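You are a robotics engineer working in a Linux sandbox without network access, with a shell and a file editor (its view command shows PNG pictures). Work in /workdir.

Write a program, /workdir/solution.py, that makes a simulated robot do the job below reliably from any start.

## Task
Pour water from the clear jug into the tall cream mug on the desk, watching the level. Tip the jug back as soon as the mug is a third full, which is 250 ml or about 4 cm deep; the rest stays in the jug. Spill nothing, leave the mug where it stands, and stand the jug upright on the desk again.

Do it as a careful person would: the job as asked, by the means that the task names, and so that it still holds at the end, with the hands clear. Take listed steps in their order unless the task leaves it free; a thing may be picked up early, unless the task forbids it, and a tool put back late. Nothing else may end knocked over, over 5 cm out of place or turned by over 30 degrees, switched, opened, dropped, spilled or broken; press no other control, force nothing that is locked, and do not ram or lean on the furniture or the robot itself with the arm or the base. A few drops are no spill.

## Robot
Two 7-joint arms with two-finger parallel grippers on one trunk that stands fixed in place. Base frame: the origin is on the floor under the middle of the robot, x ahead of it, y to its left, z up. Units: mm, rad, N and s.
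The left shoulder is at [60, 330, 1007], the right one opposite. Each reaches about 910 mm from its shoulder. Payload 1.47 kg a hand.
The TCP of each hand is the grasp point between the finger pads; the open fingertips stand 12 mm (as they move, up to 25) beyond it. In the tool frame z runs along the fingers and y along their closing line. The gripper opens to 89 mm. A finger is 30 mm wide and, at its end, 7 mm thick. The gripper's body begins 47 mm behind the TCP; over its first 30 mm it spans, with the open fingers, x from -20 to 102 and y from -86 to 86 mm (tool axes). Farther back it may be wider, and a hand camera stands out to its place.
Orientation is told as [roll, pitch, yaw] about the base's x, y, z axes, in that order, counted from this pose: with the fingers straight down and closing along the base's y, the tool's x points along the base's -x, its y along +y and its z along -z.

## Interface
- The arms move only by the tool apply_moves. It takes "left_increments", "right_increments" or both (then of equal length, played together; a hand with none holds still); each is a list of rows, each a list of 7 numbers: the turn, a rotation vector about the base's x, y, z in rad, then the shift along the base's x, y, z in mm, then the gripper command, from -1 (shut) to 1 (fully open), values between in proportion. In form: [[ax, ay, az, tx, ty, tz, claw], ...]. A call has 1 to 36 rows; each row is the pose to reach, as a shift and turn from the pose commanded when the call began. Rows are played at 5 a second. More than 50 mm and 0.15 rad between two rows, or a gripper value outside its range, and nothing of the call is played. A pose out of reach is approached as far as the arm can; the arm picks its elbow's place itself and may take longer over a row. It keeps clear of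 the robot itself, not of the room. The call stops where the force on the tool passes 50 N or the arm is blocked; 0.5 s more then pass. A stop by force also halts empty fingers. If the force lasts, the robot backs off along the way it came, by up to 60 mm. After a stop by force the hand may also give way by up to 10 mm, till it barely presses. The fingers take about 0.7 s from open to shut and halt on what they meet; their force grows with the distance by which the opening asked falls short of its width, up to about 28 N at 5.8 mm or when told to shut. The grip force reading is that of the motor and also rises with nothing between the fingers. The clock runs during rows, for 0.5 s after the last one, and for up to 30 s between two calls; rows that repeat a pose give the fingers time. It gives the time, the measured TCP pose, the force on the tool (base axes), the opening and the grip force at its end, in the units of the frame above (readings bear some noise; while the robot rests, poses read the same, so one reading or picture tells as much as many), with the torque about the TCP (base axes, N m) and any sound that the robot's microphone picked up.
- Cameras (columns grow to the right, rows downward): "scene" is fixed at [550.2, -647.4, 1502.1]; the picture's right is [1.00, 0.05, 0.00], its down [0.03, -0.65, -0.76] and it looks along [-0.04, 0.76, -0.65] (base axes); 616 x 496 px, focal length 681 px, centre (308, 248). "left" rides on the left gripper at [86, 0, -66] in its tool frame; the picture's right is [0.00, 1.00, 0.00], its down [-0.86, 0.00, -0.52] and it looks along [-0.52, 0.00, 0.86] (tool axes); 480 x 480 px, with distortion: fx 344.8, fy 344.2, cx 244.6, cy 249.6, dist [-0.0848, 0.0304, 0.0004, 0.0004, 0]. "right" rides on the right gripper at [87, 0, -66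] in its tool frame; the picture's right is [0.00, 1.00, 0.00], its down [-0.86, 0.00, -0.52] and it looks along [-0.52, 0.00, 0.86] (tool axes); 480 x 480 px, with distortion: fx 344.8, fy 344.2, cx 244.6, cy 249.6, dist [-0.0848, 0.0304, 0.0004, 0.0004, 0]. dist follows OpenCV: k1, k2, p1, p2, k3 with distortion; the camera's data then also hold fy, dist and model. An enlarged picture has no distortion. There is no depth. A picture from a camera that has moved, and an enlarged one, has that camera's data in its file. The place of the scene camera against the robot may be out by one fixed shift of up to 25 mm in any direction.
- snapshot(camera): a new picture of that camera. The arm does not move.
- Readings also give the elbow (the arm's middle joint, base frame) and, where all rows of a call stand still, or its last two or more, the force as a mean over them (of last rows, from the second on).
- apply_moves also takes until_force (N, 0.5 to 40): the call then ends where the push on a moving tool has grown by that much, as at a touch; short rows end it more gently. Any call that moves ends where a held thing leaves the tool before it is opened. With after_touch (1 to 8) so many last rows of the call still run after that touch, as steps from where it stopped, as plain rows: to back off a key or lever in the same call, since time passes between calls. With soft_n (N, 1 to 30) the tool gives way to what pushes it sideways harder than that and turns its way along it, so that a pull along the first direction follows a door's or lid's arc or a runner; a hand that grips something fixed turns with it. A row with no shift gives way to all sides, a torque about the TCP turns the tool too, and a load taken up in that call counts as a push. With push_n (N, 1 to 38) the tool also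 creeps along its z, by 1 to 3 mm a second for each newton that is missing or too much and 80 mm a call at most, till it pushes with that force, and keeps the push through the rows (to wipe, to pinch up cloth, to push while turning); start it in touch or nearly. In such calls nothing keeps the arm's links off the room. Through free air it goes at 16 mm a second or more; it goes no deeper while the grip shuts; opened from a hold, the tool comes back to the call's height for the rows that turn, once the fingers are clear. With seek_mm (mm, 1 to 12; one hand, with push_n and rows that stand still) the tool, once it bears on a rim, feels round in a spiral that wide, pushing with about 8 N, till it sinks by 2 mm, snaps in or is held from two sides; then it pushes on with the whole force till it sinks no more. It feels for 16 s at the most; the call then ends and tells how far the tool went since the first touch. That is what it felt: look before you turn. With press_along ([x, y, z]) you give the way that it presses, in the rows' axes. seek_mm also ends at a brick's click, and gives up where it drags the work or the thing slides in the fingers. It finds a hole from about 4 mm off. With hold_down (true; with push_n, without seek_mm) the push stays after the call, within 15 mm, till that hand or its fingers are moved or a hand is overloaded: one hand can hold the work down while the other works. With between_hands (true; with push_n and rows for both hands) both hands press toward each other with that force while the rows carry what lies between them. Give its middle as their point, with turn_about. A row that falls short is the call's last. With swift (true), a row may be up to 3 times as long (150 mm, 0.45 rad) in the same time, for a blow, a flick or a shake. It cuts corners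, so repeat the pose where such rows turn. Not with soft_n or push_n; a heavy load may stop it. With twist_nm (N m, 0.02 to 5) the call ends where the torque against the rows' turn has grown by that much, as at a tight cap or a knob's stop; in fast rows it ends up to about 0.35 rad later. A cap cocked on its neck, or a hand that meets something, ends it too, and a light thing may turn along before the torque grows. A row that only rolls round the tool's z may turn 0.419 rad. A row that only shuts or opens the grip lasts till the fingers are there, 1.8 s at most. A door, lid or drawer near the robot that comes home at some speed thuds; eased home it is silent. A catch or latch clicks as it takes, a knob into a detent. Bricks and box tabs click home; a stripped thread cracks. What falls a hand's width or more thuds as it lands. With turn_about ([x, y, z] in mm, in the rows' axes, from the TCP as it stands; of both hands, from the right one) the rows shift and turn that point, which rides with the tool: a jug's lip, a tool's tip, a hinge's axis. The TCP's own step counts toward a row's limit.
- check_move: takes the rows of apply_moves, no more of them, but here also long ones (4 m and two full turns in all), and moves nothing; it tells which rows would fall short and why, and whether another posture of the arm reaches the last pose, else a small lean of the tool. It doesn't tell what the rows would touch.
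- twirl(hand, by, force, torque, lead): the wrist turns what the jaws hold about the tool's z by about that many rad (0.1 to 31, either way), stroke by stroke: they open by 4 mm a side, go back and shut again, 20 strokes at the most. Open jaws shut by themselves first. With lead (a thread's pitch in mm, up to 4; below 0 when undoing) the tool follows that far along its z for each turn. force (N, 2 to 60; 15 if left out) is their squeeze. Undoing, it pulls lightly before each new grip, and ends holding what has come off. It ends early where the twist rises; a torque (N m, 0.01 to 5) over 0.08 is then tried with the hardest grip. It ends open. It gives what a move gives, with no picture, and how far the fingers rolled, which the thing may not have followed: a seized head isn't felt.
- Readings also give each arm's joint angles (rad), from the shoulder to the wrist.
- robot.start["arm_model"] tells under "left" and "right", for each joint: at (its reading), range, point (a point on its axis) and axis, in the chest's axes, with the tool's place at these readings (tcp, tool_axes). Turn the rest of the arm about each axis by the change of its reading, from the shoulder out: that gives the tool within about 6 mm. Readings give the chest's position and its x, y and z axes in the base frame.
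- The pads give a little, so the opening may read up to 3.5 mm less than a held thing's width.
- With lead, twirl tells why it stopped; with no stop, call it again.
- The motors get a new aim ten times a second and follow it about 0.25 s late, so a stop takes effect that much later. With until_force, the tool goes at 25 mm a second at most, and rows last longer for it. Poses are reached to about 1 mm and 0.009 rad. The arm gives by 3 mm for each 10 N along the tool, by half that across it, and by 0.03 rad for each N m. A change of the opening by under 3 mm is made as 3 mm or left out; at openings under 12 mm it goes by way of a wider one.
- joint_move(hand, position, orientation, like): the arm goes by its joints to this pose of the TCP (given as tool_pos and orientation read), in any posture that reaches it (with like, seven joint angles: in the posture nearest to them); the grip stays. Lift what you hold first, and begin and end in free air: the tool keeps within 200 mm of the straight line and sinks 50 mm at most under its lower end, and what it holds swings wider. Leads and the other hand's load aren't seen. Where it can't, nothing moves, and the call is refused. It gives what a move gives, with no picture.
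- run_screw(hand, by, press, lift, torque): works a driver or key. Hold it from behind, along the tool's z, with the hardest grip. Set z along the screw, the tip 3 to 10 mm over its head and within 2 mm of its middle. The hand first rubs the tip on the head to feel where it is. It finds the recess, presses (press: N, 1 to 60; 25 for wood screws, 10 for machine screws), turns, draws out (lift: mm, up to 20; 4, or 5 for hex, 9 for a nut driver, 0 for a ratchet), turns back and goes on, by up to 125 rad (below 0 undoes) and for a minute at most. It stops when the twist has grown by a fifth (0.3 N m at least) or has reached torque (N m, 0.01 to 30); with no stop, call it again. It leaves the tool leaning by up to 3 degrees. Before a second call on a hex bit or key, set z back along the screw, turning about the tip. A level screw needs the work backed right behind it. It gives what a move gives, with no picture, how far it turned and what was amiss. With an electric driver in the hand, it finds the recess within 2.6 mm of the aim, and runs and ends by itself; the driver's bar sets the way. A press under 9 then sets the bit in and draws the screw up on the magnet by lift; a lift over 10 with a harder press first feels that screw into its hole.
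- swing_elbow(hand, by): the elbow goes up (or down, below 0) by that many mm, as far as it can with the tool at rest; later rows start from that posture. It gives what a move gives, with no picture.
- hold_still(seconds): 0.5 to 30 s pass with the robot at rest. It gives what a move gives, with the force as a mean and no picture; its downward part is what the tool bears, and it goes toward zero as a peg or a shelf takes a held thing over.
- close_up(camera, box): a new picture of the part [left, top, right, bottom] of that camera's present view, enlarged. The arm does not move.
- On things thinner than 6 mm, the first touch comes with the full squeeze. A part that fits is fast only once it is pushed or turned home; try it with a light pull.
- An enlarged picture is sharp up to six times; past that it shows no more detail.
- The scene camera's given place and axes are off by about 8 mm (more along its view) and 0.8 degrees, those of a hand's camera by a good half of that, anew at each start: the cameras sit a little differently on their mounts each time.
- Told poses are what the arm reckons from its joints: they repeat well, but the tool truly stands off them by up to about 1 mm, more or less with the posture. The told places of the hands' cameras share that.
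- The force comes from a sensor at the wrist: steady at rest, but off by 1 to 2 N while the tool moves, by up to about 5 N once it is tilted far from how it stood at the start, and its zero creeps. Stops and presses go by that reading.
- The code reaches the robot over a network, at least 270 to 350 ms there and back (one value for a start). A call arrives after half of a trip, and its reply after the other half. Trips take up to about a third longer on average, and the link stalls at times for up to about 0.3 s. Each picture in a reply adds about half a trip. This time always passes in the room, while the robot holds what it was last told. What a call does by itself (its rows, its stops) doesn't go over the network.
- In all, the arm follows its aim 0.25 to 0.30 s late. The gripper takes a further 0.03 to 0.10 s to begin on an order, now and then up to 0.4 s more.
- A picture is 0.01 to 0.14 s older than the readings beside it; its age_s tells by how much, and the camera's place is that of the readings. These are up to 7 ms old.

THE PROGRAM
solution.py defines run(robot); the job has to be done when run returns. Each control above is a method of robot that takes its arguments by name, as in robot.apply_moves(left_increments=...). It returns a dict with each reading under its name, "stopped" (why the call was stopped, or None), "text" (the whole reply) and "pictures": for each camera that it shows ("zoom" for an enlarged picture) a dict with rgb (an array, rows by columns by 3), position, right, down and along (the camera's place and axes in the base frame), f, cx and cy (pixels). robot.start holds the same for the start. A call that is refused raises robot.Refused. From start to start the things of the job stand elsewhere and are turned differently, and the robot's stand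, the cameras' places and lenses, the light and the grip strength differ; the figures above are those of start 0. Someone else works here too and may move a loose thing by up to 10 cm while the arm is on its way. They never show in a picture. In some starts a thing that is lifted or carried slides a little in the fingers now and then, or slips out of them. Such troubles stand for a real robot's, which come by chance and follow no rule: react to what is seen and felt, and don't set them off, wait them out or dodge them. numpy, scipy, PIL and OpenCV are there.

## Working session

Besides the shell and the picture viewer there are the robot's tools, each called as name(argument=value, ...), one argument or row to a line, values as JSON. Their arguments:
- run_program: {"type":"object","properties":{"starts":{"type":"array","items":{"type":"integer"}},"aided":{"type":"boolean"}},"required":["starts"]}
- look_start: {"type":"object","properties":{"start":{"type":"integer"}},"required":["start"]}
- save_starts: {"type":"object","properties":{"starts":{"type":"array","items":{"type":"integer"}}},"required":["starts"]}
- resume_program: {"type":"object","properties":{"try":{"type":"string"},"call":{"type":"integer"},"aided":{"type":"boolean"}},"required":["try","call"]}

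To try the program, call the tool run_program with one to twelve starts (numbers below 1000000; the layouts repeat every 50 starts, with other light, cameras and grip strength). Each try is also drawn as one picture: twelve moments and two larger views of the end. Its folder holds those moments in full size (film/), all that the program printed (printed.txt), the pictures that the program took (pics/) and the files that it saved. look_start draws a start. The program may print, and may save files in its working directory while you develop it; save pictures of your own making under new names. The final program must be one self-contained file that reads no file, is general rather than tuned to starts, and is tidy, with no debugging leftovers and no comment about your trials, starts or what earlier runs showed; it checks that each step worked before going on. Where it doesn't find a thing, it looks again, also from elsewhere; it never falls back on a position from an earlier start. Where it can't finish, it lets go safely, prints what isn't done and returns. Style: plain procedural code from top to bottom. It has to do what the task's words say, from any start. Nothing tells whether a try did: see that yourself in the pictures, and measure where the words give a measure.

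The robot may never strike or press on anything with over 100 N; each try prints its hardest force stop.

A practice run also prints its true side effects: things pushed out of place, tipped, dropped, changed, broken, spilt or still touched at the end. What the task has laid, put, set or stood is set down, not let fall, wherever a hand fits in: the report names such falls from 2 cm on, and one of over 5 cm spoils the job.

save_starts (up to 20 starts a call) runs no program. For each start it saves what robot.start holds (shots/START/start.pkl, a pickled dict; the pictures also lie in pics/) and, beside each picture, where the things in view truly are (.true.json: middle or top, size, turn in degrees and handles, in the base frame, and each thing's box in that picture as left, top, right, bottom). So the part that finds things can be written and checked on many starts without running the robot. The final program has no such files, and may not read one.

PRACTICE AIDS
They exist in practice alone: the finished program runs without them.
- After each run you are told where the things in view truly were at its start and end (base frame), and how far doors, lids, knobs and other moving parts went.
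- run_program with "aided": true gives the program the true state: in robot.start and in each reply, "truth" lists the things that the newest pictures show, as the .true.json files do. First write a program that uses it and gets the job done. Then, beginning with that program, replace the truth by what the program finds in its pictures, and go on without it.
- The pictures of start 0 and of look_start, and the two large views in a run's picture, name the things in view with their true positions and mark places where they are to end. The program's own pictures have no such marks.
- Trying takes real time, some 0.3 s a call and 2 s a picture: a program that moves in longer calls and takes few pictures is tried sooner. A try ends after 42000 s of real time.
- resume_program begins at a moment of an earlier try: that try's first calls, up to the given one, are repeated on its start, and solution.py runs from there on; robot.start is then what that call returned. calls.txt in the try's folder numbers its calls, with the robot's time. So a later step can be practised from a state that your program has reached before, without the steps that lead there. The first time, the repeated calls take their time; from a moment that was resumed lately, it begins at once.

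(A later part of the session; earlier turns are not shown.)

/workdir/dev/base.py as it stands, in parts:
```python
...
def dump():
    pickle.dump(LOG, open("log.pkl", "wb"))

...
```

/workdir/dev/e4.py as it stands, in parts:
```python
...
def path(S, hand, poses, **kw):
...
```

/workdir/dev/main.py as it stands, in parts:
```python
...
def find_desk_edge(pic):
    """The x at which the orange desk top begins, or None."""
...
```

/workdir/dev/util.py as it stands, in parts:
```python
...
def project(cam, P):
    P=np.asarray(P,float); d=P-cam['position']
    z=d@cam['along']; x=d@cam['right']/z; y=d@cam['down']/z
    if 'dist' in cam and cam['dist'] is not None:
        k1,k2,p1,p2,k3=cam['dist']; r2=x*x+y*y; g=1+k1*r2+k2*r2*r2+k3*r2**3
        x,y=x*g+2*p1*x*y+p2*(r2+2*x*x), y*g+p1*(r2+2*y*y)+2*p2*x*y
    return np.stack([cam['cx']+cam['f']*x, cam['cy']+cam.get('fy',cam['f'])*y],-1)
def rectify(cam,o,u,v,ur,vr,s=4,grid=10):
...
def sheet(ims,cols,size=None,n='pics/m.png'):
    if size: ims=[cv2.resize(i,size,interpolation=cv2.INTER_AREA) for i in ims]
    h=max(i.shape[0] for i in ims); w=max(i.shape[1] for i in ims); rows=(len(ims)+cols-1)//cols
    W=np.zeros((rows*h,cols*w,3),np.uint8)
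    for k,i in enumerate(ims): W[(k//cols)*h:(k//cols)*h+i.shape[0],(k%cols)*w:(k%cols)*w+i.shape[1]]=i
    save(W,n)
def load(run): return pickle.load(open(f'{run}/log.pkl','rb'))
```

```bash
cd /workdir; cat dev/plan.py; cat dev/edges.json; cat dev/tab2.py; cat dev/wrap.py; cat dev/mk.sh; cat dev/util.py
```

```text
import sys; sys.path.insert(0,'dev')
import main
from main import *
from tab2 import layouts
import pickle
np.set_printoptions(precision=0,suppress=True)
main.in_reach=lambda *a:True
def sim(j,a,m,edge,verbose=True):
    s={'edge':edge,'mug':{'middle':np.r_[m,875]},'jug':{'middle':np.r_[j,949],'axes':turn(Z,a)}}
    out=''
    for k in range(5):
        try:
            hand,goal=choose_hand(s)
            if not goal:
                yaw=choose_pour(s,hand); jugs,hands=pour_poses(s,hand,yaw)
                out+=' POUR %s inward %.0f room %.0f stretch %.0f'%(hand,SIDE[hand]*wrapped(handle_yaw(hand,rim_at(s,'mug'),0)-yaw)/DEG,room_to_furniture(s,np.vstack([placed(JUG_BALLS,x) for x in jugs]+[placed(HAND_BALLS,x) for x in hands])),max(wrist_distance(hand,p) for p in hands)); return k,out
            way,h,poses=plan_shift(s,stand_of(s['jug']),goal)
            out+=' | %s -> %s %.0f%s'%(h[0],way[-1][0][:2],way[-1][1]/DEG,' lean' if poses[0][1][2,2]>-0.99 else '')
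            s['jug']={'middle':way[-1][0]+209*Z,'axes':turn(Z,way[-1][1])}
        except Trouble as t: return -1,out+' TROUBLE '+str(t)
    return -1,out+' LOOP'
import json,os
if not os.path.exists('dev/edges.json'):
    json.dump({k:find_desk_edge(pickle.load(open(f'shots/{k}/start.pkl','rb'))['pictures']['scene']) for k in layouts()},open('dev/edges.json','w'))
E=json.load(open('dev/edges.json'))
edge=lambda k:535+50*round((E[str(k)]-535)/50)
if __name__=='__main__':
  for k,(j,a,m,b) in layouts().items():
    print(k,edge(k),j,round(a/DEG),m,sim(j,a,m,edge(k))[1])
{"0": 521.0, "1": 594.0, "2": 497.0, "3": 527.0, "4": 519.0, "5": 526.0, "6": 585.0, "7": 607.0, "8": 501.0, "9": 550.0, "10": 535.0, "11": 547.0, "12": 578.0, "13": 543.0, "14": 532.0, "15": 541.0, "16": 567.0, "17": 473.0, "18": 527.0, "19": 543.0, "20": 583.0, "21": 478.0, "22": 505.0, "23": 510.0, "24": 543.0, "25": 589.0, "26": 485.0, "27": 512.0, "28": 536.0, "29": 522.0}import pickle,json,glob,sys
import numpy as np
def layouts():
    out={}
    for s in sorted(int(x.split('/')[1]) for x in glob.glob('shots/*')):
        T={}
        for c in ('scene','left','right'):
            try:
                for t in json.load(open(f'shots/{s}/pics/000_{c}.true.json'))['things']: T.setdefault(t['name'],t)
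            except Exception as e: pass
        j,m=T['water jug'],T['mug']
        a,b=np.radians(j['yaw']),np.radians(m['yaw'])
        out[s]=(np.array(j['centre'][:2])-26.5*np.array([np.cos(a),np.sin(a)]),a,np.array(m['centre'][:2])-20*np.array([np.cos(b),np.sin(b)]),b)
    return out
if __name__=='__main__':
    for s,(j,a,m,b) in layouts().items():
        d=m-j
        print(s,'jug',j.round(0),round(np.degrees(a)),'mug',m.round(0),round(np.degrees(b)),'dist',round(np.linalg.norm(d)),'dir',round(np.degrees(np.arctan2(d[1],d[0]))), 'mugR',round(np.hypot(m[0]-60,m[1]+330)),'jugL',round(np.hypot(j[0]-60,j[1]-330)))


# ---- development wrapper
import pickle, traceback
np.set_printoptions(precision=1, suppress=True, linewidth=200)
_LOG = []
_TRUTH = {}
_STAGE = ["start"]
class _Proxy:
    def __init__(self, robot): self._r = robot; self.start = robot.start; self.Refused = robot.Refused
    def __getattr__(self, name):
        def call(**kw):
            r = getattr(self._r, name)(**kw)
            for t in r.get("truth", []): _TRUTH[t["name"]] = t
            if name != "check_move": _LOG.append(("%03d_%s" % (len(_LOG), _STAGE[-1]), r))
            if r.get("stopped") or (name != "check_move" and "out of reach" in r["text"]):
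                print("   !", _STAGE[-1], r.get("stopped"), [l[:150] for l in r["text"].split("\n") if "reach" in l])
            for l in r["text"].split("\n"):
                if l.startswith("sound") or "heard" in l: print("   ~", _STAGE[-1], l[:120])
            return r
        return call
def _err(s):
    out = ""
    if "water jug" in _TRUTH and "jug" in s:
        t = _TRUTH["water jug"]; a = t["yaw"] * DEG
        if t["tilt"] < 3: out += " jug err %s %.1f" % ((rim_at(s, "jug") - t["centre"] + 26.5 * spoke(a))[:2], wrapped(stand_of(s["jug"])[1] - a) / DEG)
        else: out += " jug tilt %d" % t["tilt"]
    if "mug" in _TRUTH and "mug" in s:
        t = _TRUTH["mug"]; out += " mug err %s" % (rim_at(s, "mug") - t["centre"] + 20 * spoke(t["yaw"] * DEG))[:2]
    return out
def _traced(name):
    f = globals()[name]
    def g(s, *a):
        _STAGE.append(name)
        try: r = f(s, *a)
        finally: _STAGE.pop()
        extra = " edge %.0f cam %s %s" % (s["edge"], s["camera_error"]["left"], s["camera_error"]["right"]) if name == "survey" else ""
        print("%.0f" % s["reply"]["time"], name, r if isinstance(r, bool) else "", _err(s) + extra)
        return r
    globals()[name] = g
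for _n in ("survey", "search", "shift_jug", "take_handle", "lift_jug", "pour", "fill_mug", "put_back", "look_again"): _traced(_n)
_run = run
def run(robot):
    try: _run(_Proxy(robot))
    except Exception: print(traceback.format_exc()[-900:])
    pickle.dump(_LOG, open("log.pkl", "wb"))
cd /workdir && cat dev/main.py dev/wrap.py > solution.py
import pickle, json, numpy as np, cv2
from PIL import Image
def project(cam, P):
    P=np.asarray(P,float); d=P-cam['position']
    z=d@cam['along']; x=d@cam['right']/z; y=d@cam['down']/z
    if 'dist' in cam and cam['dist'] is not None:
        k1,k2,p1,p2,k3=cam['dist']; r2=x*x+y*y; g=1+k1*r2+k2*r2*r2+k3*r2**3
        x,y=x*g+2*p1*x*y+p2*(r2+2*x*x), y*g+p1*(r2+2*y*y)+2*p2*x*y
    return np.stack([cam['cx']+cam['f']*x, cam['cy']+cam.get('fy',cam['f'])*y],-1)
def rectify(cam,o,u,v,ur,vr,s=4,grid=10):
    a=np.arange(ur[0],ur[1],1/s); b=np.arange(vr[1],vr[0],-1/s)
    P=np.asarray(o,float)+a[None,:,None]*np.asarray(u,float)+b[:,None,None]*np.asarray(v,float)
    q=project(cam,P).astype(np.float32)
    im=cv2.remap(cam['rgb'],q[...,0],q[...,1],cv2.INTER_CUBIC)
    if grid:
        for x in range(int(np.ceil(ur[0]/grid))*grid,int(ur[1]),grid):
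            for y in range(int(np.ceil(vr[0]/grid))*grid,int(vr[1]),grid):
                cv2.circle(im,(int((x-ur[0])*s),int((vr[1]-y)*s)),2 if x%50==0 or y%50==0 else 1,(0,255,255) if x%50==0 or y%50==0 else (0,255,0),-1)
            if x%50==0: cv2.putText(im,str(x),(int((x-ur[0])*s),12),0,0.45,(255,255,0),1)
        for y in range(int(np.ceil(vr[0]/50))*50,int(vr[1]),50): cv2.putText(im,str(y),(0,int((vr[1]-y)*s)),0,0.45,(255,255,0),1)
    return im
def save(im,n='pics/m.png'): Image.fromarray(im).save(n)
def sheet(ims,cols,size=None,n='pics/m.png'):
    if size: ims=[cv2.resize(i,size,interpolation=cv2.INTER_AREA) for i in ims]
    h=max(i.shape[0] for i in ims); w=max(i.shape[1] for i in ims); rows=(len(ims)+cols-1)//cols
    W=np.zeros((rows*h,cols*w,3),np.uint8)
    for k,i in enumerate(ims): W[(k//cols)*h:(k//cols)*h+i.shape[0],(k%cols)*w:(k%cols)*w+i.shape[1]]=i
    save(W,n)
def load(run): return pickle.load(open(f'{run}/log.pkl','rb'))
```

```bash
cd /workdir; python3 dev/tab2.py; python3 dev/plan.py; cat shots/16/pics/000_scene.true.json | head -c 2500
```

```text
0 jug [ 686. -215.] 74 mug [710. -14.] 167 dist 202 dir 83 mugR 723 jugL 830
1 jug [ 716. -135.] -67 mug [814. 270.] 84 dist 416 dir 76 mugR 964 jugL 804
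2 jug [ 629. -253.] 83 mug [556. 104.] -87 dist 365 dir 102 mugR 659 jugL 815
3 jug [ 698. -244.] 110 mug [694. 109.] -140 dist 353 dir 91 mugR 771 jugL 858
4 jug [ 698. -212.] 163 mug [632.  76.] -70 dist 295 dir 103 mugR 701 jugL 837
5 jug [ 594. -109.] -77 mug [620. 336.] -17 dist 446 dir 87 mugR 870 jugL 691
6 jug [671. -69.] 92 mug [793. 216.] 64 dist 311 dir 67 mugR 914 jugL 730
7 jug [ 679. -303.] 83 mug [720. 161.] 123 dist 466 dir 85 mugR 823 jugL 885
8 jug [ 617. -128.] -67 mug [673. 278.] 171 dist 409 dir 82 mugR 863 jugL 721
9 jug [ 619. -104.] -71 mug [854. 223.] -82 dist 402 dir 54 mugR 968 jugL 708
10 jug [601.  72.] 96 mug [753. 295.] -61 dist 271 dir 56 mugR 934 jugL 599
11 jug [652. -30.] -21 mug [720. 343.] -64 dist 379 dir 80 mugR 943 jugL 693
12 jug [ 682. -209.] 175 mug [700.  58.] -78 dist 267 dir 86 mugR 748 jugL 824
13 jug [633. -13.] -97 mug [807. 316.] -41 dist 372 dir 62 mugR 988 jugL 668
14 jug [604. -58.] 109 mug [683. 272.] 1 dist 339 dir 76 mugR 866 jugL 668
15 jug [627. -83.] 46 mug [583. 278.] -76 dist 364 dir 97 mugR 802 jugL 701
16 jug [ 637. -202.] -78 mug [647.   9.] 171 dist 211 dir 87 mugR 678 jugL 785
17 jug [644. -85.] -102 mug [683. 239.] 87 dist 326 dir 83 mugR 844 jugL 716
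18 jug [ 689. -301.] -6 mug [741. 282.] 79 dist 586 dir 85 mugR 916 jugL 891
19 jug [ 695. -299.] -138 mug [700. 242.] -98 dist 541 dir 89 mugR 858 jugL 894
20 jug [ 705. -160.] 46 mug [700. 265.] -138 dist 425 dir 91 mugR 874 jugL 810
21 jug [ 539. -168.] -42 mug [794. 331.] 165 dist 560 dir 63 mugR 988 jugL 691
22 jug [ 543. -107.] 10 mug [585.  72.] 20 dist 184 dir 77 mugR 661 jugL 651
23 jug [601.  -8.] -52 mug [762. 289.] 19 dist 339 dir 62 mugR 936 jugL 638
24 jug [ 625. -194.] 131 mug [578. 256.] -5 dist 452 dir 96 mugR 782 jugL 771
25 jug [ 745. -174.] 97 mug [858. 267.] -146 dist 456 dir 76 mugR 996 jugL 851
26 jug [ 647. -264.] 90 mug [634. -11.] 10 dist 252 dir 93 mugR 657 jugL 835
27 jug [703.  14.] -94 mug [768. 380.] 15 dist 371 dir 80 mugR 1002 jugL 716
28 jug [605. -68.] -103 mug [682. 170.] 171 dist 250 dir 72 mugR 798 jugL 675
29 jug [ 624. -242.] -51 mug [626. 310.] -145 dist 553 dir 90 mugR 855 jugL 804
0 535 [ 686. -215.] 74 [710. -14.]  | r -> [ 645. -235.] -51 POUR right inward -20 room 35 stretch 472
1 585 [ 716. -135.] -67 [814. 270.]  | r -> [ 670. -175.] -67 | r -> [ 670. -215.] -67 | r -> [ 670. -255.] -67 | r -> [ 670. -210.] -67 | r -> [ 670. -250.] -67 LOOP
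2 485 [ 629. -253.] 83 [556. 104.]  | r -> [ 645. -260.] -53 POUR right inward -5 room 39 stretch 420
3 535 [ 698. -244.] 110 [694. 109.]  | r -> [ 620. -284.] 110 | r -> [ 645. -260.] -53 POUR right inward -25 room 37 stretch 523
4 535 [ 698. -212.] 163 [632.  76.]  | r -> [ 620. -252.] 163 | r -> [ 645. -260.] 307 POUR right inward -5 room 32 stretch 460
5 535 [ 594. -109.] -77 [620. 336.]  | r -> [ 620. -110.] 62 POUR left inward 0 room 134 stretch 347
6 585 [671. -69.] 92 [793. 216.]  | r -> [670. -60.] 67 POUR left inward -20 room 38 stretch 491
7 585 [ 679. -303.] 83 [720. 161.]  | r -> [ 670. -260.] 83 | r -> [ 670. -300.] 83 | r -> [ 670. -260.] 83 | r -> [ 670. -300.] 83 | r -> [ 670. -260.] 83 LOOP
8 485 [ 617. -128.] -67 [673. 278.]  | r -> [ 620. -135.] 40 POUR left inward -5 room 30 stretch 379
9 535 [ 619. -104.] -71 [854. 223.]  | r -> [ 620. -110.] 42 POUR left inward -50 room 11 stretch 601
10 535 [601.  72.] 96 [753. 295.]  | l -> [645.  15.] 72 POUR left inward -25 room 31 stretch 447
11 535 [652. -30.] -21 [720. 343.]  | r -> [645. -35.] 48 lean POUR left inward 0 room 35 stretch 439
12 585 [ 682. -209.] 175 [700.  58.]  | r -> [ 670. -210.] 311 POUR right inward -10 room 41 stretch 498
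13 535 [633. -13.] -97 [807. 316.]  TROUBLE neither hand can pour into the mug where it stands
14 535 [604. -58.] 109 [683. 272.]  | r -> [620. -98.] 109 | r -> [ 620. -138.] 109 | r -> [ 620. -135.] -41 POUR right inward -20 room 1 stretch 615
15 535 [627. -83.] 46 [583. 278.]  | r -> [620. -85.] -56 POUR right inward -5 room 40 stretch 557
16 585 [ 637. -202.] -78 [647.   9.]  TROUBLE neither hand can pour into the mug where it stands
17 485 [644. -85.] -102 [683. 239.]  | r -> [645. -85.] -57 POUR right inward -35 room 7 stretch 607
18 535 [ 689. -301.] -6 [741. 282.]  | r -> [ 645. -235.] 56 POUR left inward -15 room 32 stretch 432
19 535 [ 695. -299.] -138 [700. 242.]  | r -> [ 695. -260.] -74 POUR right inward -30 room 25 stretch 614
20 585 [ 705. -160.] 46 [700. 265.]  POUR left inward 0 room 83 stretch 423
21 485 [ 539. -168.] -42 [794. 331.]  TROUBLE neither hand can pour into the mug where it stands
22 485 [ 543. -107.] 10 [585.  72.]  | r -> [ 645. -210.] -48 POUR right inward -10 room 37 stretch 412
23 535 [601.  -8.] -52 [762. 289.]  | l -> [620. -10.] 49 POUR left inward -30 room 29 stretch 461
24 535 [ 625. -194.] 131 [578. 256.]  | r -> [ 645. -185.] 294 POUR right inward -0 room 36 stretch 554
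25 585 [ 745. -174.] 97 [858. 267.]  | r -> [ 720. -160.] 63 lean POUR left inward -50 room 25 stretch 599
26 485 [ 647. -264.] 90 [634. -11.]  TROUBLE neither hand can pour into the mug where it stands
27 535 [703.  14.] -94 [768. 380.]  | l -> [620.  54.] -94 lean | l -> [620.  94.] -94 | l -> [620. 134.] -94 | l -> [620. 115.] 59 POUR left inward -35 room 12 stretch 475
28 535 [605. -68.] -103 [682. 170.]  | r -> [620. -60.] -54 POUR right inward -25 room 36 stretch 549
29 535 [ 624. -242.] -51 [626. 310.]  POUR right inward -15 room 28 stretch 603
{"time_s": 0.0, "things": [{"name": "water jug", "centre": [643.0, -228.0, 845.0], "size": [175.0, 119.0, 210.0], "yaw": -78.0, "tilt": 0, "foot_top_z": [740.0, 950.0], "handles": [[660.0, -306.0, 874.0]], "box": [227, 401, 340, 496]}, {"name": "mug", "centre": [627.0, 12.0, 808.0], "size": [141.0, 101.0, 135.0], "yaw": 171.0, "tilt": 0, "foot_top_z": [740.0, 875.0], "handles": [[564.0, 22.0, 817.0]], "box": [394, 320, 490, 436]}]}
```

View /workdir/start0/pics/000_scene.png

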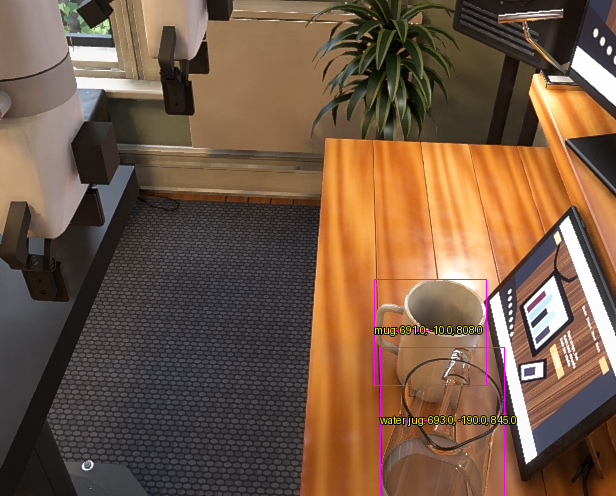

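```bash
cd /workdir; cat > /tmp/e.py <<'E'
import sys; sys.path.insert(0,'dev')
from main import *
import pickle
for k in range(30):
    P=pickle.load(open(f'shots/{k}/start.pkl','rb'))['pictures']
    print(k,{c:find_desk_edge(P[c]) for c in P}, P['scene']['position'].round())
E
python3 /tmp/e.py
```

```text
0 {'scene': np.float64(521.0), 'right': np.float64(486.0), 'left': np.float64(520.0)} [ 550. -647. 1502.]
1 {'scene': np.float64(594.0), 'right': None, 'left': np.float64(559.0)} [ 737.   33. 1992.]
2 {'scene': np.float64(497.0), 'right': None, 'left': np.float64(471.0)} [ 466. -140. 1876.]
3 {'scene': np.float64(527.0), 'right': None, 'left': np.float64(515.0)} [ 725. -737. 1727.]
4 {'scene': np.float64(519.0), 'right': np.float64(519.0), 'left': np.float64(520.0)} [ 856. -453. 1603.]
5 {'scene': np.float64(526.0), 'right': np.float64(517.0), 'left': np.float64(497.0)} [ 685.  -20. 1808.]
6 {'scene': np.float64(585.0), 'right': np.float64(563.0), 'left': np.float64(514.0)} [ 667. -725. 1821.]
7 {'scene': np.float64(607.0), 'right': None, 'left': np.float64(530.0)} [ 934. -614. 1767.]
8 {'scene': np.float64(501.0), 'right': np.float64(506.0), 'left': np.float64(511.0)} [ 663.   53. 1805.]
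9 {'scene': np.float64(550.0), 'right': np.float64(514.0), 'left': np.float64(511.0)} [ 802.  154. 1814.]
10 {'scene': np.float64(535.0), 'right': np.float64(513.0), 'left': np.float64(514.0)} [ 807. -259. 1644.]
11 {'scene': np.float64(547.0), 'right': np.float64(511.0), 'left': np.float64(511.0)} [ 685.  376. 1777.]
12 {'scene': np.float64(578.0), 'right': np.float64(537.0), 'left': np.float64(559.0)} [ 620.  -92. 1754.]
13 {'scene': np.float64(543.0), 'right': np.float64(506.0), 'left': np.float64(492.0)} [ 814.  285. 1808.]
14 {'scene': np.float64(532.0), 'right': np.float64(509.0), 'left': np.float64(513.0)} [ 713. -316. 1635.]
15 {'scene': np.float64(541.0), 'right': np.float64(517.0), 'left': np.float64(497.0)} [ 794. -339. 1549.]
16 {'scene': np.float64(567.0), 'right': np.float64(497.0), 'left': np.float64(511.0)} [ 778. -245. 1678.]
17 {'scene': np.float64(473.0), 'right': np.float64(472.0), 'left': np.float64(467.0)} [ 733. -347. 1654.]
18 {'scene': np.float64(527.0), 'right': None, 'left': np.float64(508.0)} [ 726. -454. 1935.]
19 {'scene': np.float64(543.0), 'right': None, 'left': np.float64(510.0)} [1021. -543. 1749.]
20 {'scene': np.float64(583.0), 'right': np.float64(564.0), 'left': np.float64(560.0)} [ 832. -345. 1653.]
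21 {'scene': np.float64(478.0), 'right': np.float64(468.0), 'left': np.float64(467.0)} [ 658. -183. 1860.]
22 {'scene': np.float64(505.0), 'right': np.float64(468.0), 'left': np.float64(467.0)} [ 668.  -60. 1697.]
23 {'scene': np.float64(510.0), 'right': np.float64(507.0), 'left': np.float64(514.0)} [ 851.  160. 1776.]
24 {'scene': np.float64(543.0), 'right': np.float64(522.0), 'left': np.float64(504.0)} [ 674. -443. 1622.]
25 {'scene': np.float64(589.0), 'right': np.float64(564.0), 'left': np.float64(520.0)} [ 894. -740. 1882.]
26 {'scene': np.float64(485.0), 'right': np.float64(463.0), 'left': np.float64(466.0)} [ 748. -521. 1588.]
27 {'scene': np.float64(512.0), 'right': np.float64(522.0), 'left': np.float64(508.0)} [ 827.   57. 1799.]
28 {'scene': np.float64(536.0), 'right': np.float64(511.0), 'left': np.float64(512.0)} [ 615.  228. 1720.]
29 {'scene': np.float64(522.0), 'right': None, 'left': np.float64(509.0)} [ 964. -360. 2257.]
```

```bash
cd /workdir; python3 - <<'E'
import json
ed={k:535 for k in range(30)}
for k in (1,6,7,12,20,25): ed[k]=585
for k in (2,17,21,22,26): ed[k]=485
json.dump(ed,open('dev/edges.json','w'))
import sys; sys.path.insert(0,'dev')
from util import *
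ims=[]
for k in (13,21,11,9):
    P=pickle.load(open(f'shots/{k}/start.pkl','rb'))['pictures']; ims.append(P['scene']['rgb'])
sheet(ims,2)
E
cat dev/v.py; python3 -c "
import pickle
for r in ('010_start13','010_start21'):
    L=pickle.load(open(f'runs/{r}/log.pkl','rb')); print([(t,list(x.get('pictures',{}))) for t,x in L])"
```

```text
import sys; sys.path.insert(0,'dev')
from util import *
run=sys.argv[1]; cols=int(sys.argv[2]); tags=sys.argv[3:]
L=load(run)
ims=[]
for t,r in L:
    if (not tags and t!='start') or t in tags or any(x.endswith('*') and t.startswith(x[:-1]) for x in tags):
        for c,p in r.get('pictures',{}).items():
            im=p['rgb'].copy(); cv2.putText(im,t,(5,15),0,0.5,(255,255,0),1); ims.append(im)
sheet(ims,cols)
[('start', ['scene', 'right', 'left']), ('survey_left', ['left']), ('survey_right', ['right']), ('jug', ['right']), ('jugz', ['zoom']), ('mugz', ['zoom'])]
[('start', ['scene', 'right', 'left']), ('survey_left', ['left']), ('survey_right', ['right']), ('jug', ['right']), ('jugz', ['zoom']), ('mugz', ['zoom'])]
```

View /workdir/pics/m.png

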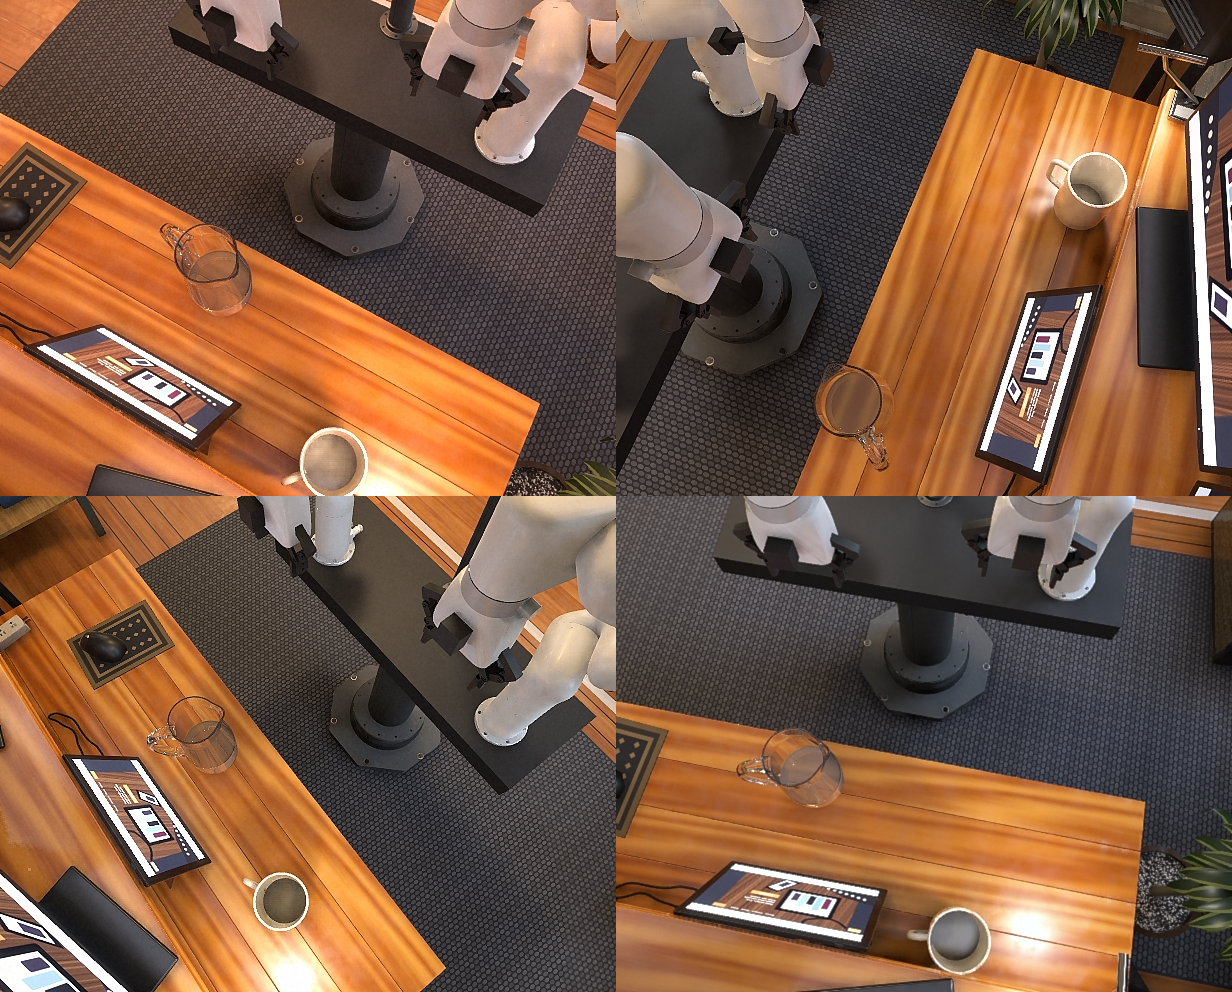

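```bash
cd /workdir; python3 - <<'E'
import sys; sys.path.insert(0,'dev')
from util import *
ed=json.load(open('dev/edges.json'))
ims=[]
def crop(p,edge,tag):
    c=project(p,[edge+340,480,1000])
    if not(0<c[0]<p['rgb'].shape[1] and 0<c[1]<p['rgb'].shape[0]): return
    x0=int(np.clip(c[0]-75,0,p['rgb'].shape[1]-150)); y0=int(np.clip(c[1]-75,0,p['rgb'].shape[0]-150))
    im=cv2.resize(p['rgb'][y0:y0+150,x0:x0+150],(300,300),interpolation=cv2.INTER_CUBIC)
    B=[[edge+x,y,z] for x in (277,377) for y in (375,560) for z in (950,1085)]
    q=((project(p,B)-[x0,y0])*2).astype(int)
    for i in range(8):
        for b in (1,2,4):
            if not i&b: cv2.line(im,tuple(q[i].tolist()),tuple(q[i|b].tolist()),(0,255,0),1)
    cv2.putText(im,f'{tag} {x0},{y0}',(5,15),0,0.5,(255,255,0),1); ims.append(im)
for k in range(30):
    P=pickle.load(open(f'shots/{k}/start.pkl','rb'))['pictures']
    for c in P: crop(P[c],ed[str(k)],f'{k}{c[0]}')
for k in (1,5,9,10,13,18,21,22):
    for t,r in load(f'runs/010_start{k}'):
        if t=='survey_left': crop(r['pictures']['left'],ed[str(k)],f'{k}S')
print(len(ims)); sheet(ims[:20],5)
E
```

```text
24
```

View /workdir/pics/m.png

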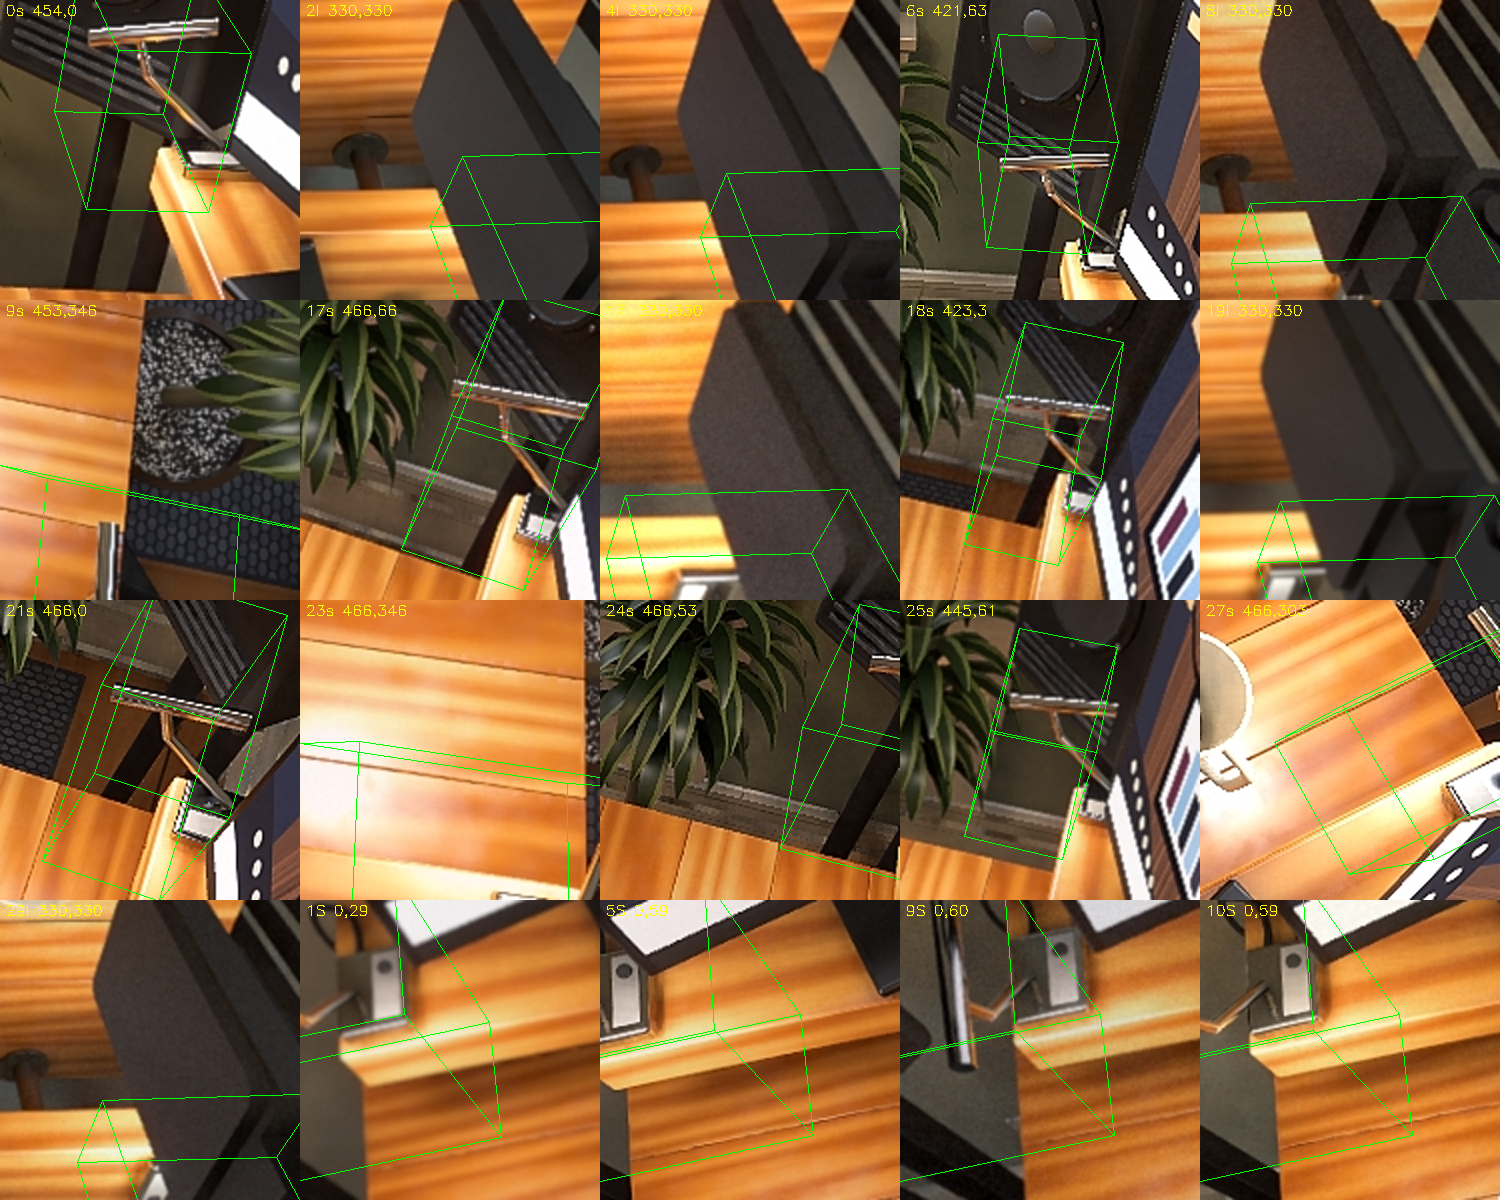

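```bash
cd /workdir; python3 - <<'E'
import sys; sys.path.insert(0,'dev')
from util import *
ed=json.load(open('dev/edges.json'))
ims=[]
for k in (1,5,9,10,13,18,21,22):
    D=dict(load(f'runs/010_start{k}')); e=ed[str(k)]
    for h in ('left','right'):
        im=rectify(D['survey_'+h]['pictures'][h],[e,0,740],[0,-1,0],[1,0,0],(-750,650),(-30,420),s=0.55,grid=0)
        for y in range(-600,701,100):
            x=int((750-y)*0.55); cv2.line(im,(x,235),(x,247),(0,255,0),1); cv2.putText(im,str(y),(x-12,232),0,0.35,(0,255,0),1)
        cv2.putText(im,f'{k}{h}',(5,15),0,0.5,(255,255,0),1); ims.append(im)
sheet(ims,2)
E
```

```text
(no output)
```

View /workdir/pics/m.png

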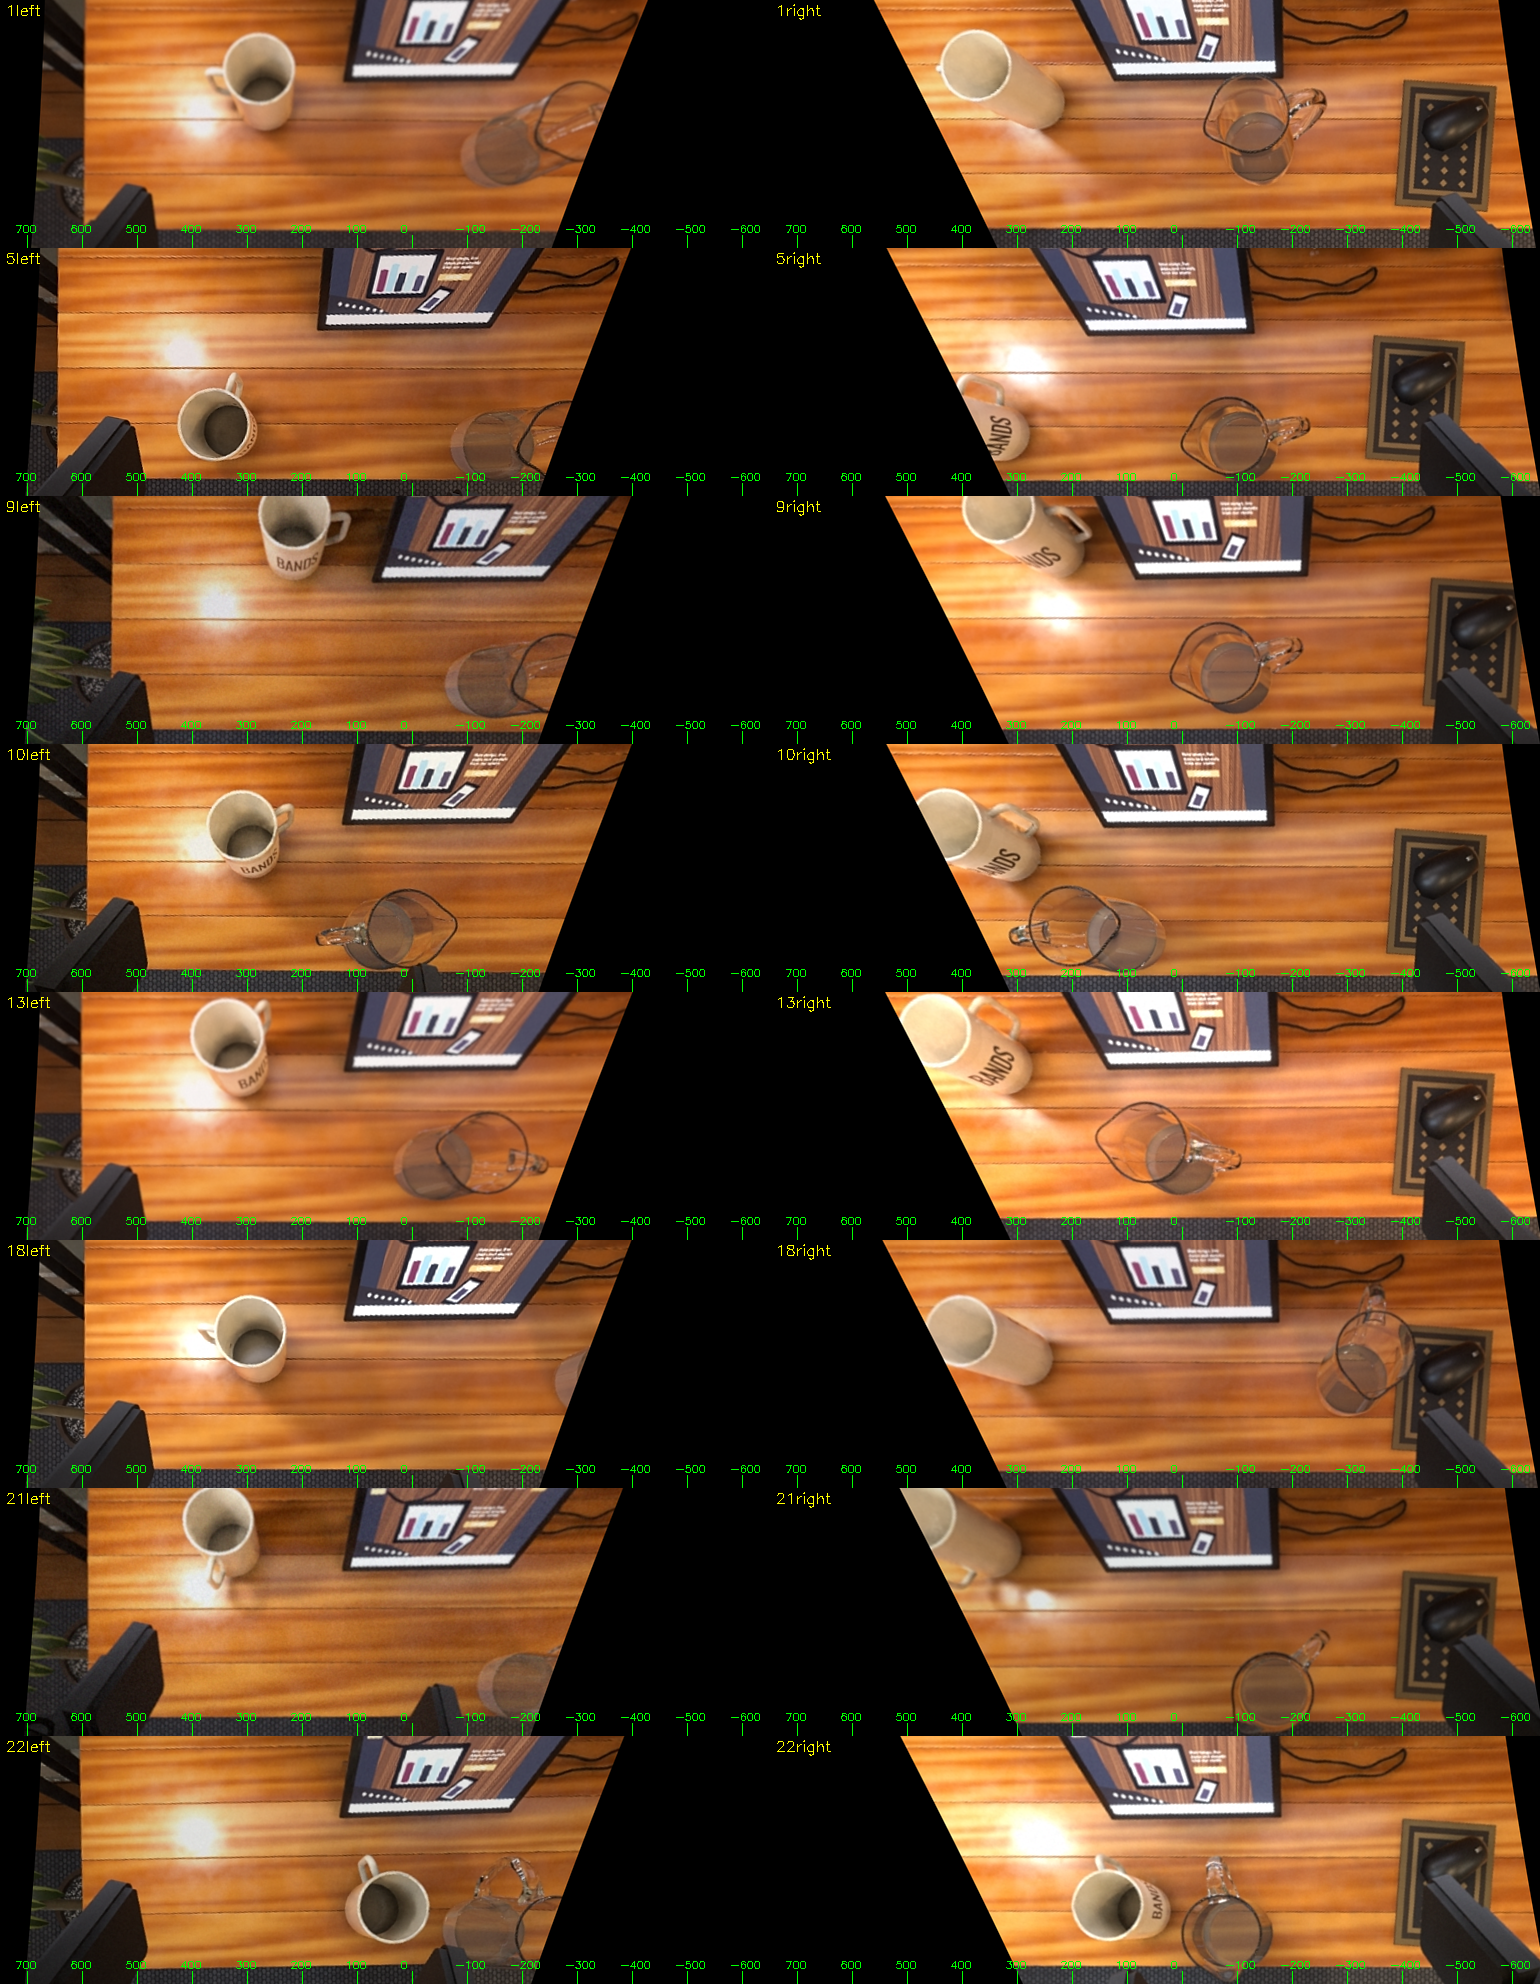

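```bash
cd /workdir; cat > /tmp/e.py <<'E'
import sys; sys.path.insert(0,'dev')
from util import *
ed=json.load(open('dev/edges.json'))
def R(p,e,end):
    a=np.arange(-1200,100,4.); b=np.arange(20,330,4.)
    P=np.stack(np.meshgrid(e+b,end+a,[740.],indexing='ij'),-1)[:,:,0]
    q=project(p,P).astype(np.float32); L=np.log(p['rgb'][...,0]+25.)-np.log(p['rgb'][...,2]+25.)
    return cv2.remap(cv2.GaussianBlur(L.astype(np.float32),(0,0),1.5),q,None,cv2.INTER_LINEAR,borderValue=np.nan)
T=[]
for k,end in ((1,595),(5,645),(9,545),(10,595),(13,595),(18,595),(21,595),(22,595)):
    D=dict(load(f'runs/010_start{k}'))
    for h in ('left','right'): T.append(R(D['survey_'+h]['pictures'][h],ed[str(k)],end))
T=np.nanmedian(T,0)
out={}
for k in range(30):
    P=pickle.load(open(f'shots/{k}/start.pkl','rb'))['pictures']; sc=[]
    for end in range(495,700,25):
        I=R(P['scene'],ed[str(k)],end); m=np.isfinite(I+T); sc.append(np.corrcoef(I[m],T[m])[0,1])
    out[k]=(ed[str(k)],(545,595,645)[int(np.argmax(sc[2:7:2]))]); print(k,out[k],np.round(sc,2))
json.dump(out,open('dev/corners.json','w'))
E
python3 /tmp/e.py 2>/dev/null
```

```text
0 (535, 595) [0.14 0.2  0.29 0.38 0.47 0.47 0.45 0.43 0.4 ]
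1 (585, 595) [0.2  0.32 0.46 0.61 0.72 0.69 0.61 0.54 0.46]
2 (485, 595) [0.44 0.49 0.58 0.67 0.71 0.62 0.49 0.38 0.26]
3 (535, 595) [0.19 0.28 0.38 0.45 0.44 0.42 0.4  0.36 0.3 ]
4 (535, 595) [0.04 0.14 0.25 0.36 0.41 0.39 0.39 0.4  0.4 ]
5 (535, 645) [0.   0.04 0.17 0.34 0.48 0.6  0.59 0.55 0.51]
6 (585, 545) [0.61 0.58 0.55 0.53 0.49 0.44 0.41 0.38 0.38]
7 (585, 545) [0.27 0.37 0.37 0.32 0.27 0.22 0.18 0.16 0.16]
8 (535, 645) [0.04 0.11 0.21 0.34 0.5  0.62 0.68 0.63 0.53]
9 (535, 545) [0.29 0.46 0.58 0.55 0.47 0.39 0.29 0.18 0.06]
10 (535, 595) [-0.11  0.04  0.2   0.36  0.49  0.47  0.43  0.38  0.36]
11 (535, 645) [-0.04  0.03  0.12  0.24  0.4   0.56  0.68  0.7   0.59]
12 (585, 595) [0.21 0.31 0.41 0.53 0.66 0.65 0.5  0.32 0.16]
13 (535, 595) [0.06 0.16 0.32 0.5  0.65 0.72 0.63 0.53 0.42]
14 (535, 595) [0.05 0.2  0.34 0.46 0.47 0.41 0.39 0.37 0.35]
15 (535, 645) [ 0.02 -0.01 -0.03 -0.01  0.09  0.21  0.33  0.41  0.4 ]
16 (535, 645) [-0.15 -0.14 -0.11 -0.07 -0.03  0.   -0.   -0.01 -0.03]
17 (485, 595) [0.2  0.32 0.43 0.51 0.54 0.5  0.48 0.46 0.45]
18 (535, 595) [0.19 0.27 0.39 0.49 0.59 0.62 0.56 0.52 0.47]
19 (535, 545) [0.2  0.35 0.46 0.42 0.35 0.27 0.2  0.15 0.14]
20 (585, 545) [0.32 0.4  0.42 0.39 0.37 0.36 0.34 0.33 0.33]
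21 (485, 595) [0.2  0.34 0.47 0.6  0.69 0.65 0.59 0.53 0.47]
22 (485, 595) [0.18 0.23 0.26 0.29 0.3  0.25 0.2  0.15 0.12]
23 (535, 645) [0.03 0.07 0.11 0.19 0.32 0.47 0.6  0.68 0.62]
24 (535, 645) [0.23 0.19 0.17 0.22 0.29 0.4  0.45 0.42 0.39]
25 (585, 595) [0.13 0.25 0.38 0.53 0.64 0.63 0.59 0.54 0.47]
26 (485, 595) [0.19 0.29 0.39 0.48 0.48 0.46 0.46 0.44 0.41]
27 (535, 645) [-0.06  0.01  0.17  0.35  0.51  0.66  0.65  0.59  0.54]
28 (535, 595) [0.18 0.29 0.42 0.56 0.69 0.75 0.62 0.45 0.31]
29 (535, 595) [0.1  0.25 0.42 0.56 0.65 0.6  0.49 0.4  0.33]
```

```bash
cd /workdir; cat > /tmp/e.py <<'E'
import sys; sys.path.insert(0,'dev')
from util import *
from scipy.optimize import least_squares
C=json.load(open('dev/corners.json'))
sc=lambda k:pickle.load(open(f'shots/{k}/start.pkl','rb'))['pictures']['scene']
S9=dict(load('runs/010_start9'))['survey_left']['pictures']['left']
def tri(obs):
    r=least_squares(lambda p:np.concatenate([project(c,p+np.r_[C[str(k)],0])-q for k,c,q in obs]),[300,0,1000]); print(r.x.round(),r.fun.round())
tri([(0,sc(0),(498.5,18)),(6,sc(6),(471,144)),(17,sc(17),(543,110)),(18,sc(18),(462.5,54.5)),(21,sc(21),(522.5,46.5)),(25,sc(25),(500.5,112.5)),(9,sc(9),(507.5,457.5)),(9,S9,(31.5,144))])
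tri([(0,sc(0),(563,14)),(6,sc(6),(526,143)),(18,sc(18),(527.5,59.5)),(21,sc(21),(591.5,61.5)),(25,sc(25),(554,117))])
# elbow of the lamp arm
tri([(0,sc(0),(527,38)),(6,sc(6),(495,158)),(17,sc(17),(569,135)),(18,sc(18),(497,68)),(21,sc(21),(550,68)),(25,sc(25),(520,128)),(9,S9,(45,124))])
ims=[]
for k,cam in ((0,sc(0)),(21,sc(21)),(13,sc(13)),(9,S9)):
    im=cv2.resize(cam['rgb'],None,fx=1.3,fy=1.3); o=np.r_[C[str(k)],0]
    for B in (((-780,-467),(740,790),(267,400)),((-780,-467),(790,840),(290,400)),((-780,-467),(840,890),(313,400)),((-780,-467),(890,945),(335,400)),((-1200,0),(740,850),(377,500))):
        Bx=np.array([[x,y,z] for x in B[2] for y in B[0] for z in B[1]])+o
        q=(project(cam,Bx)*1.3).astype(int)
        for i in range(8):
            for b in (1,2,4):
                if not i&b: cv2.line(im,tuple(q[i].tolist()),tuple(q[i|b].tolist()),(0,255,0),1)
    ims.append(im)
sheet(ims,2)
E
python3 /tmp/e.py
```

```text
[ 281. -118. 1046.] [  2.   6.   2. -11.  10.   0.  14.   3.   3.   1.  -4.   1.  -1. -14.
   0.   6.]
[ 384. -113. 1055.] [ -0.   5.   1. -12.   1.   4.   2.   1.  -5.   2.]
[ 329. -123. 1019.] [ -1.   3.   0. -11.   7.  -2.  -1.   6.  -2.   1.  -3.   2.   1.   2.]
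```

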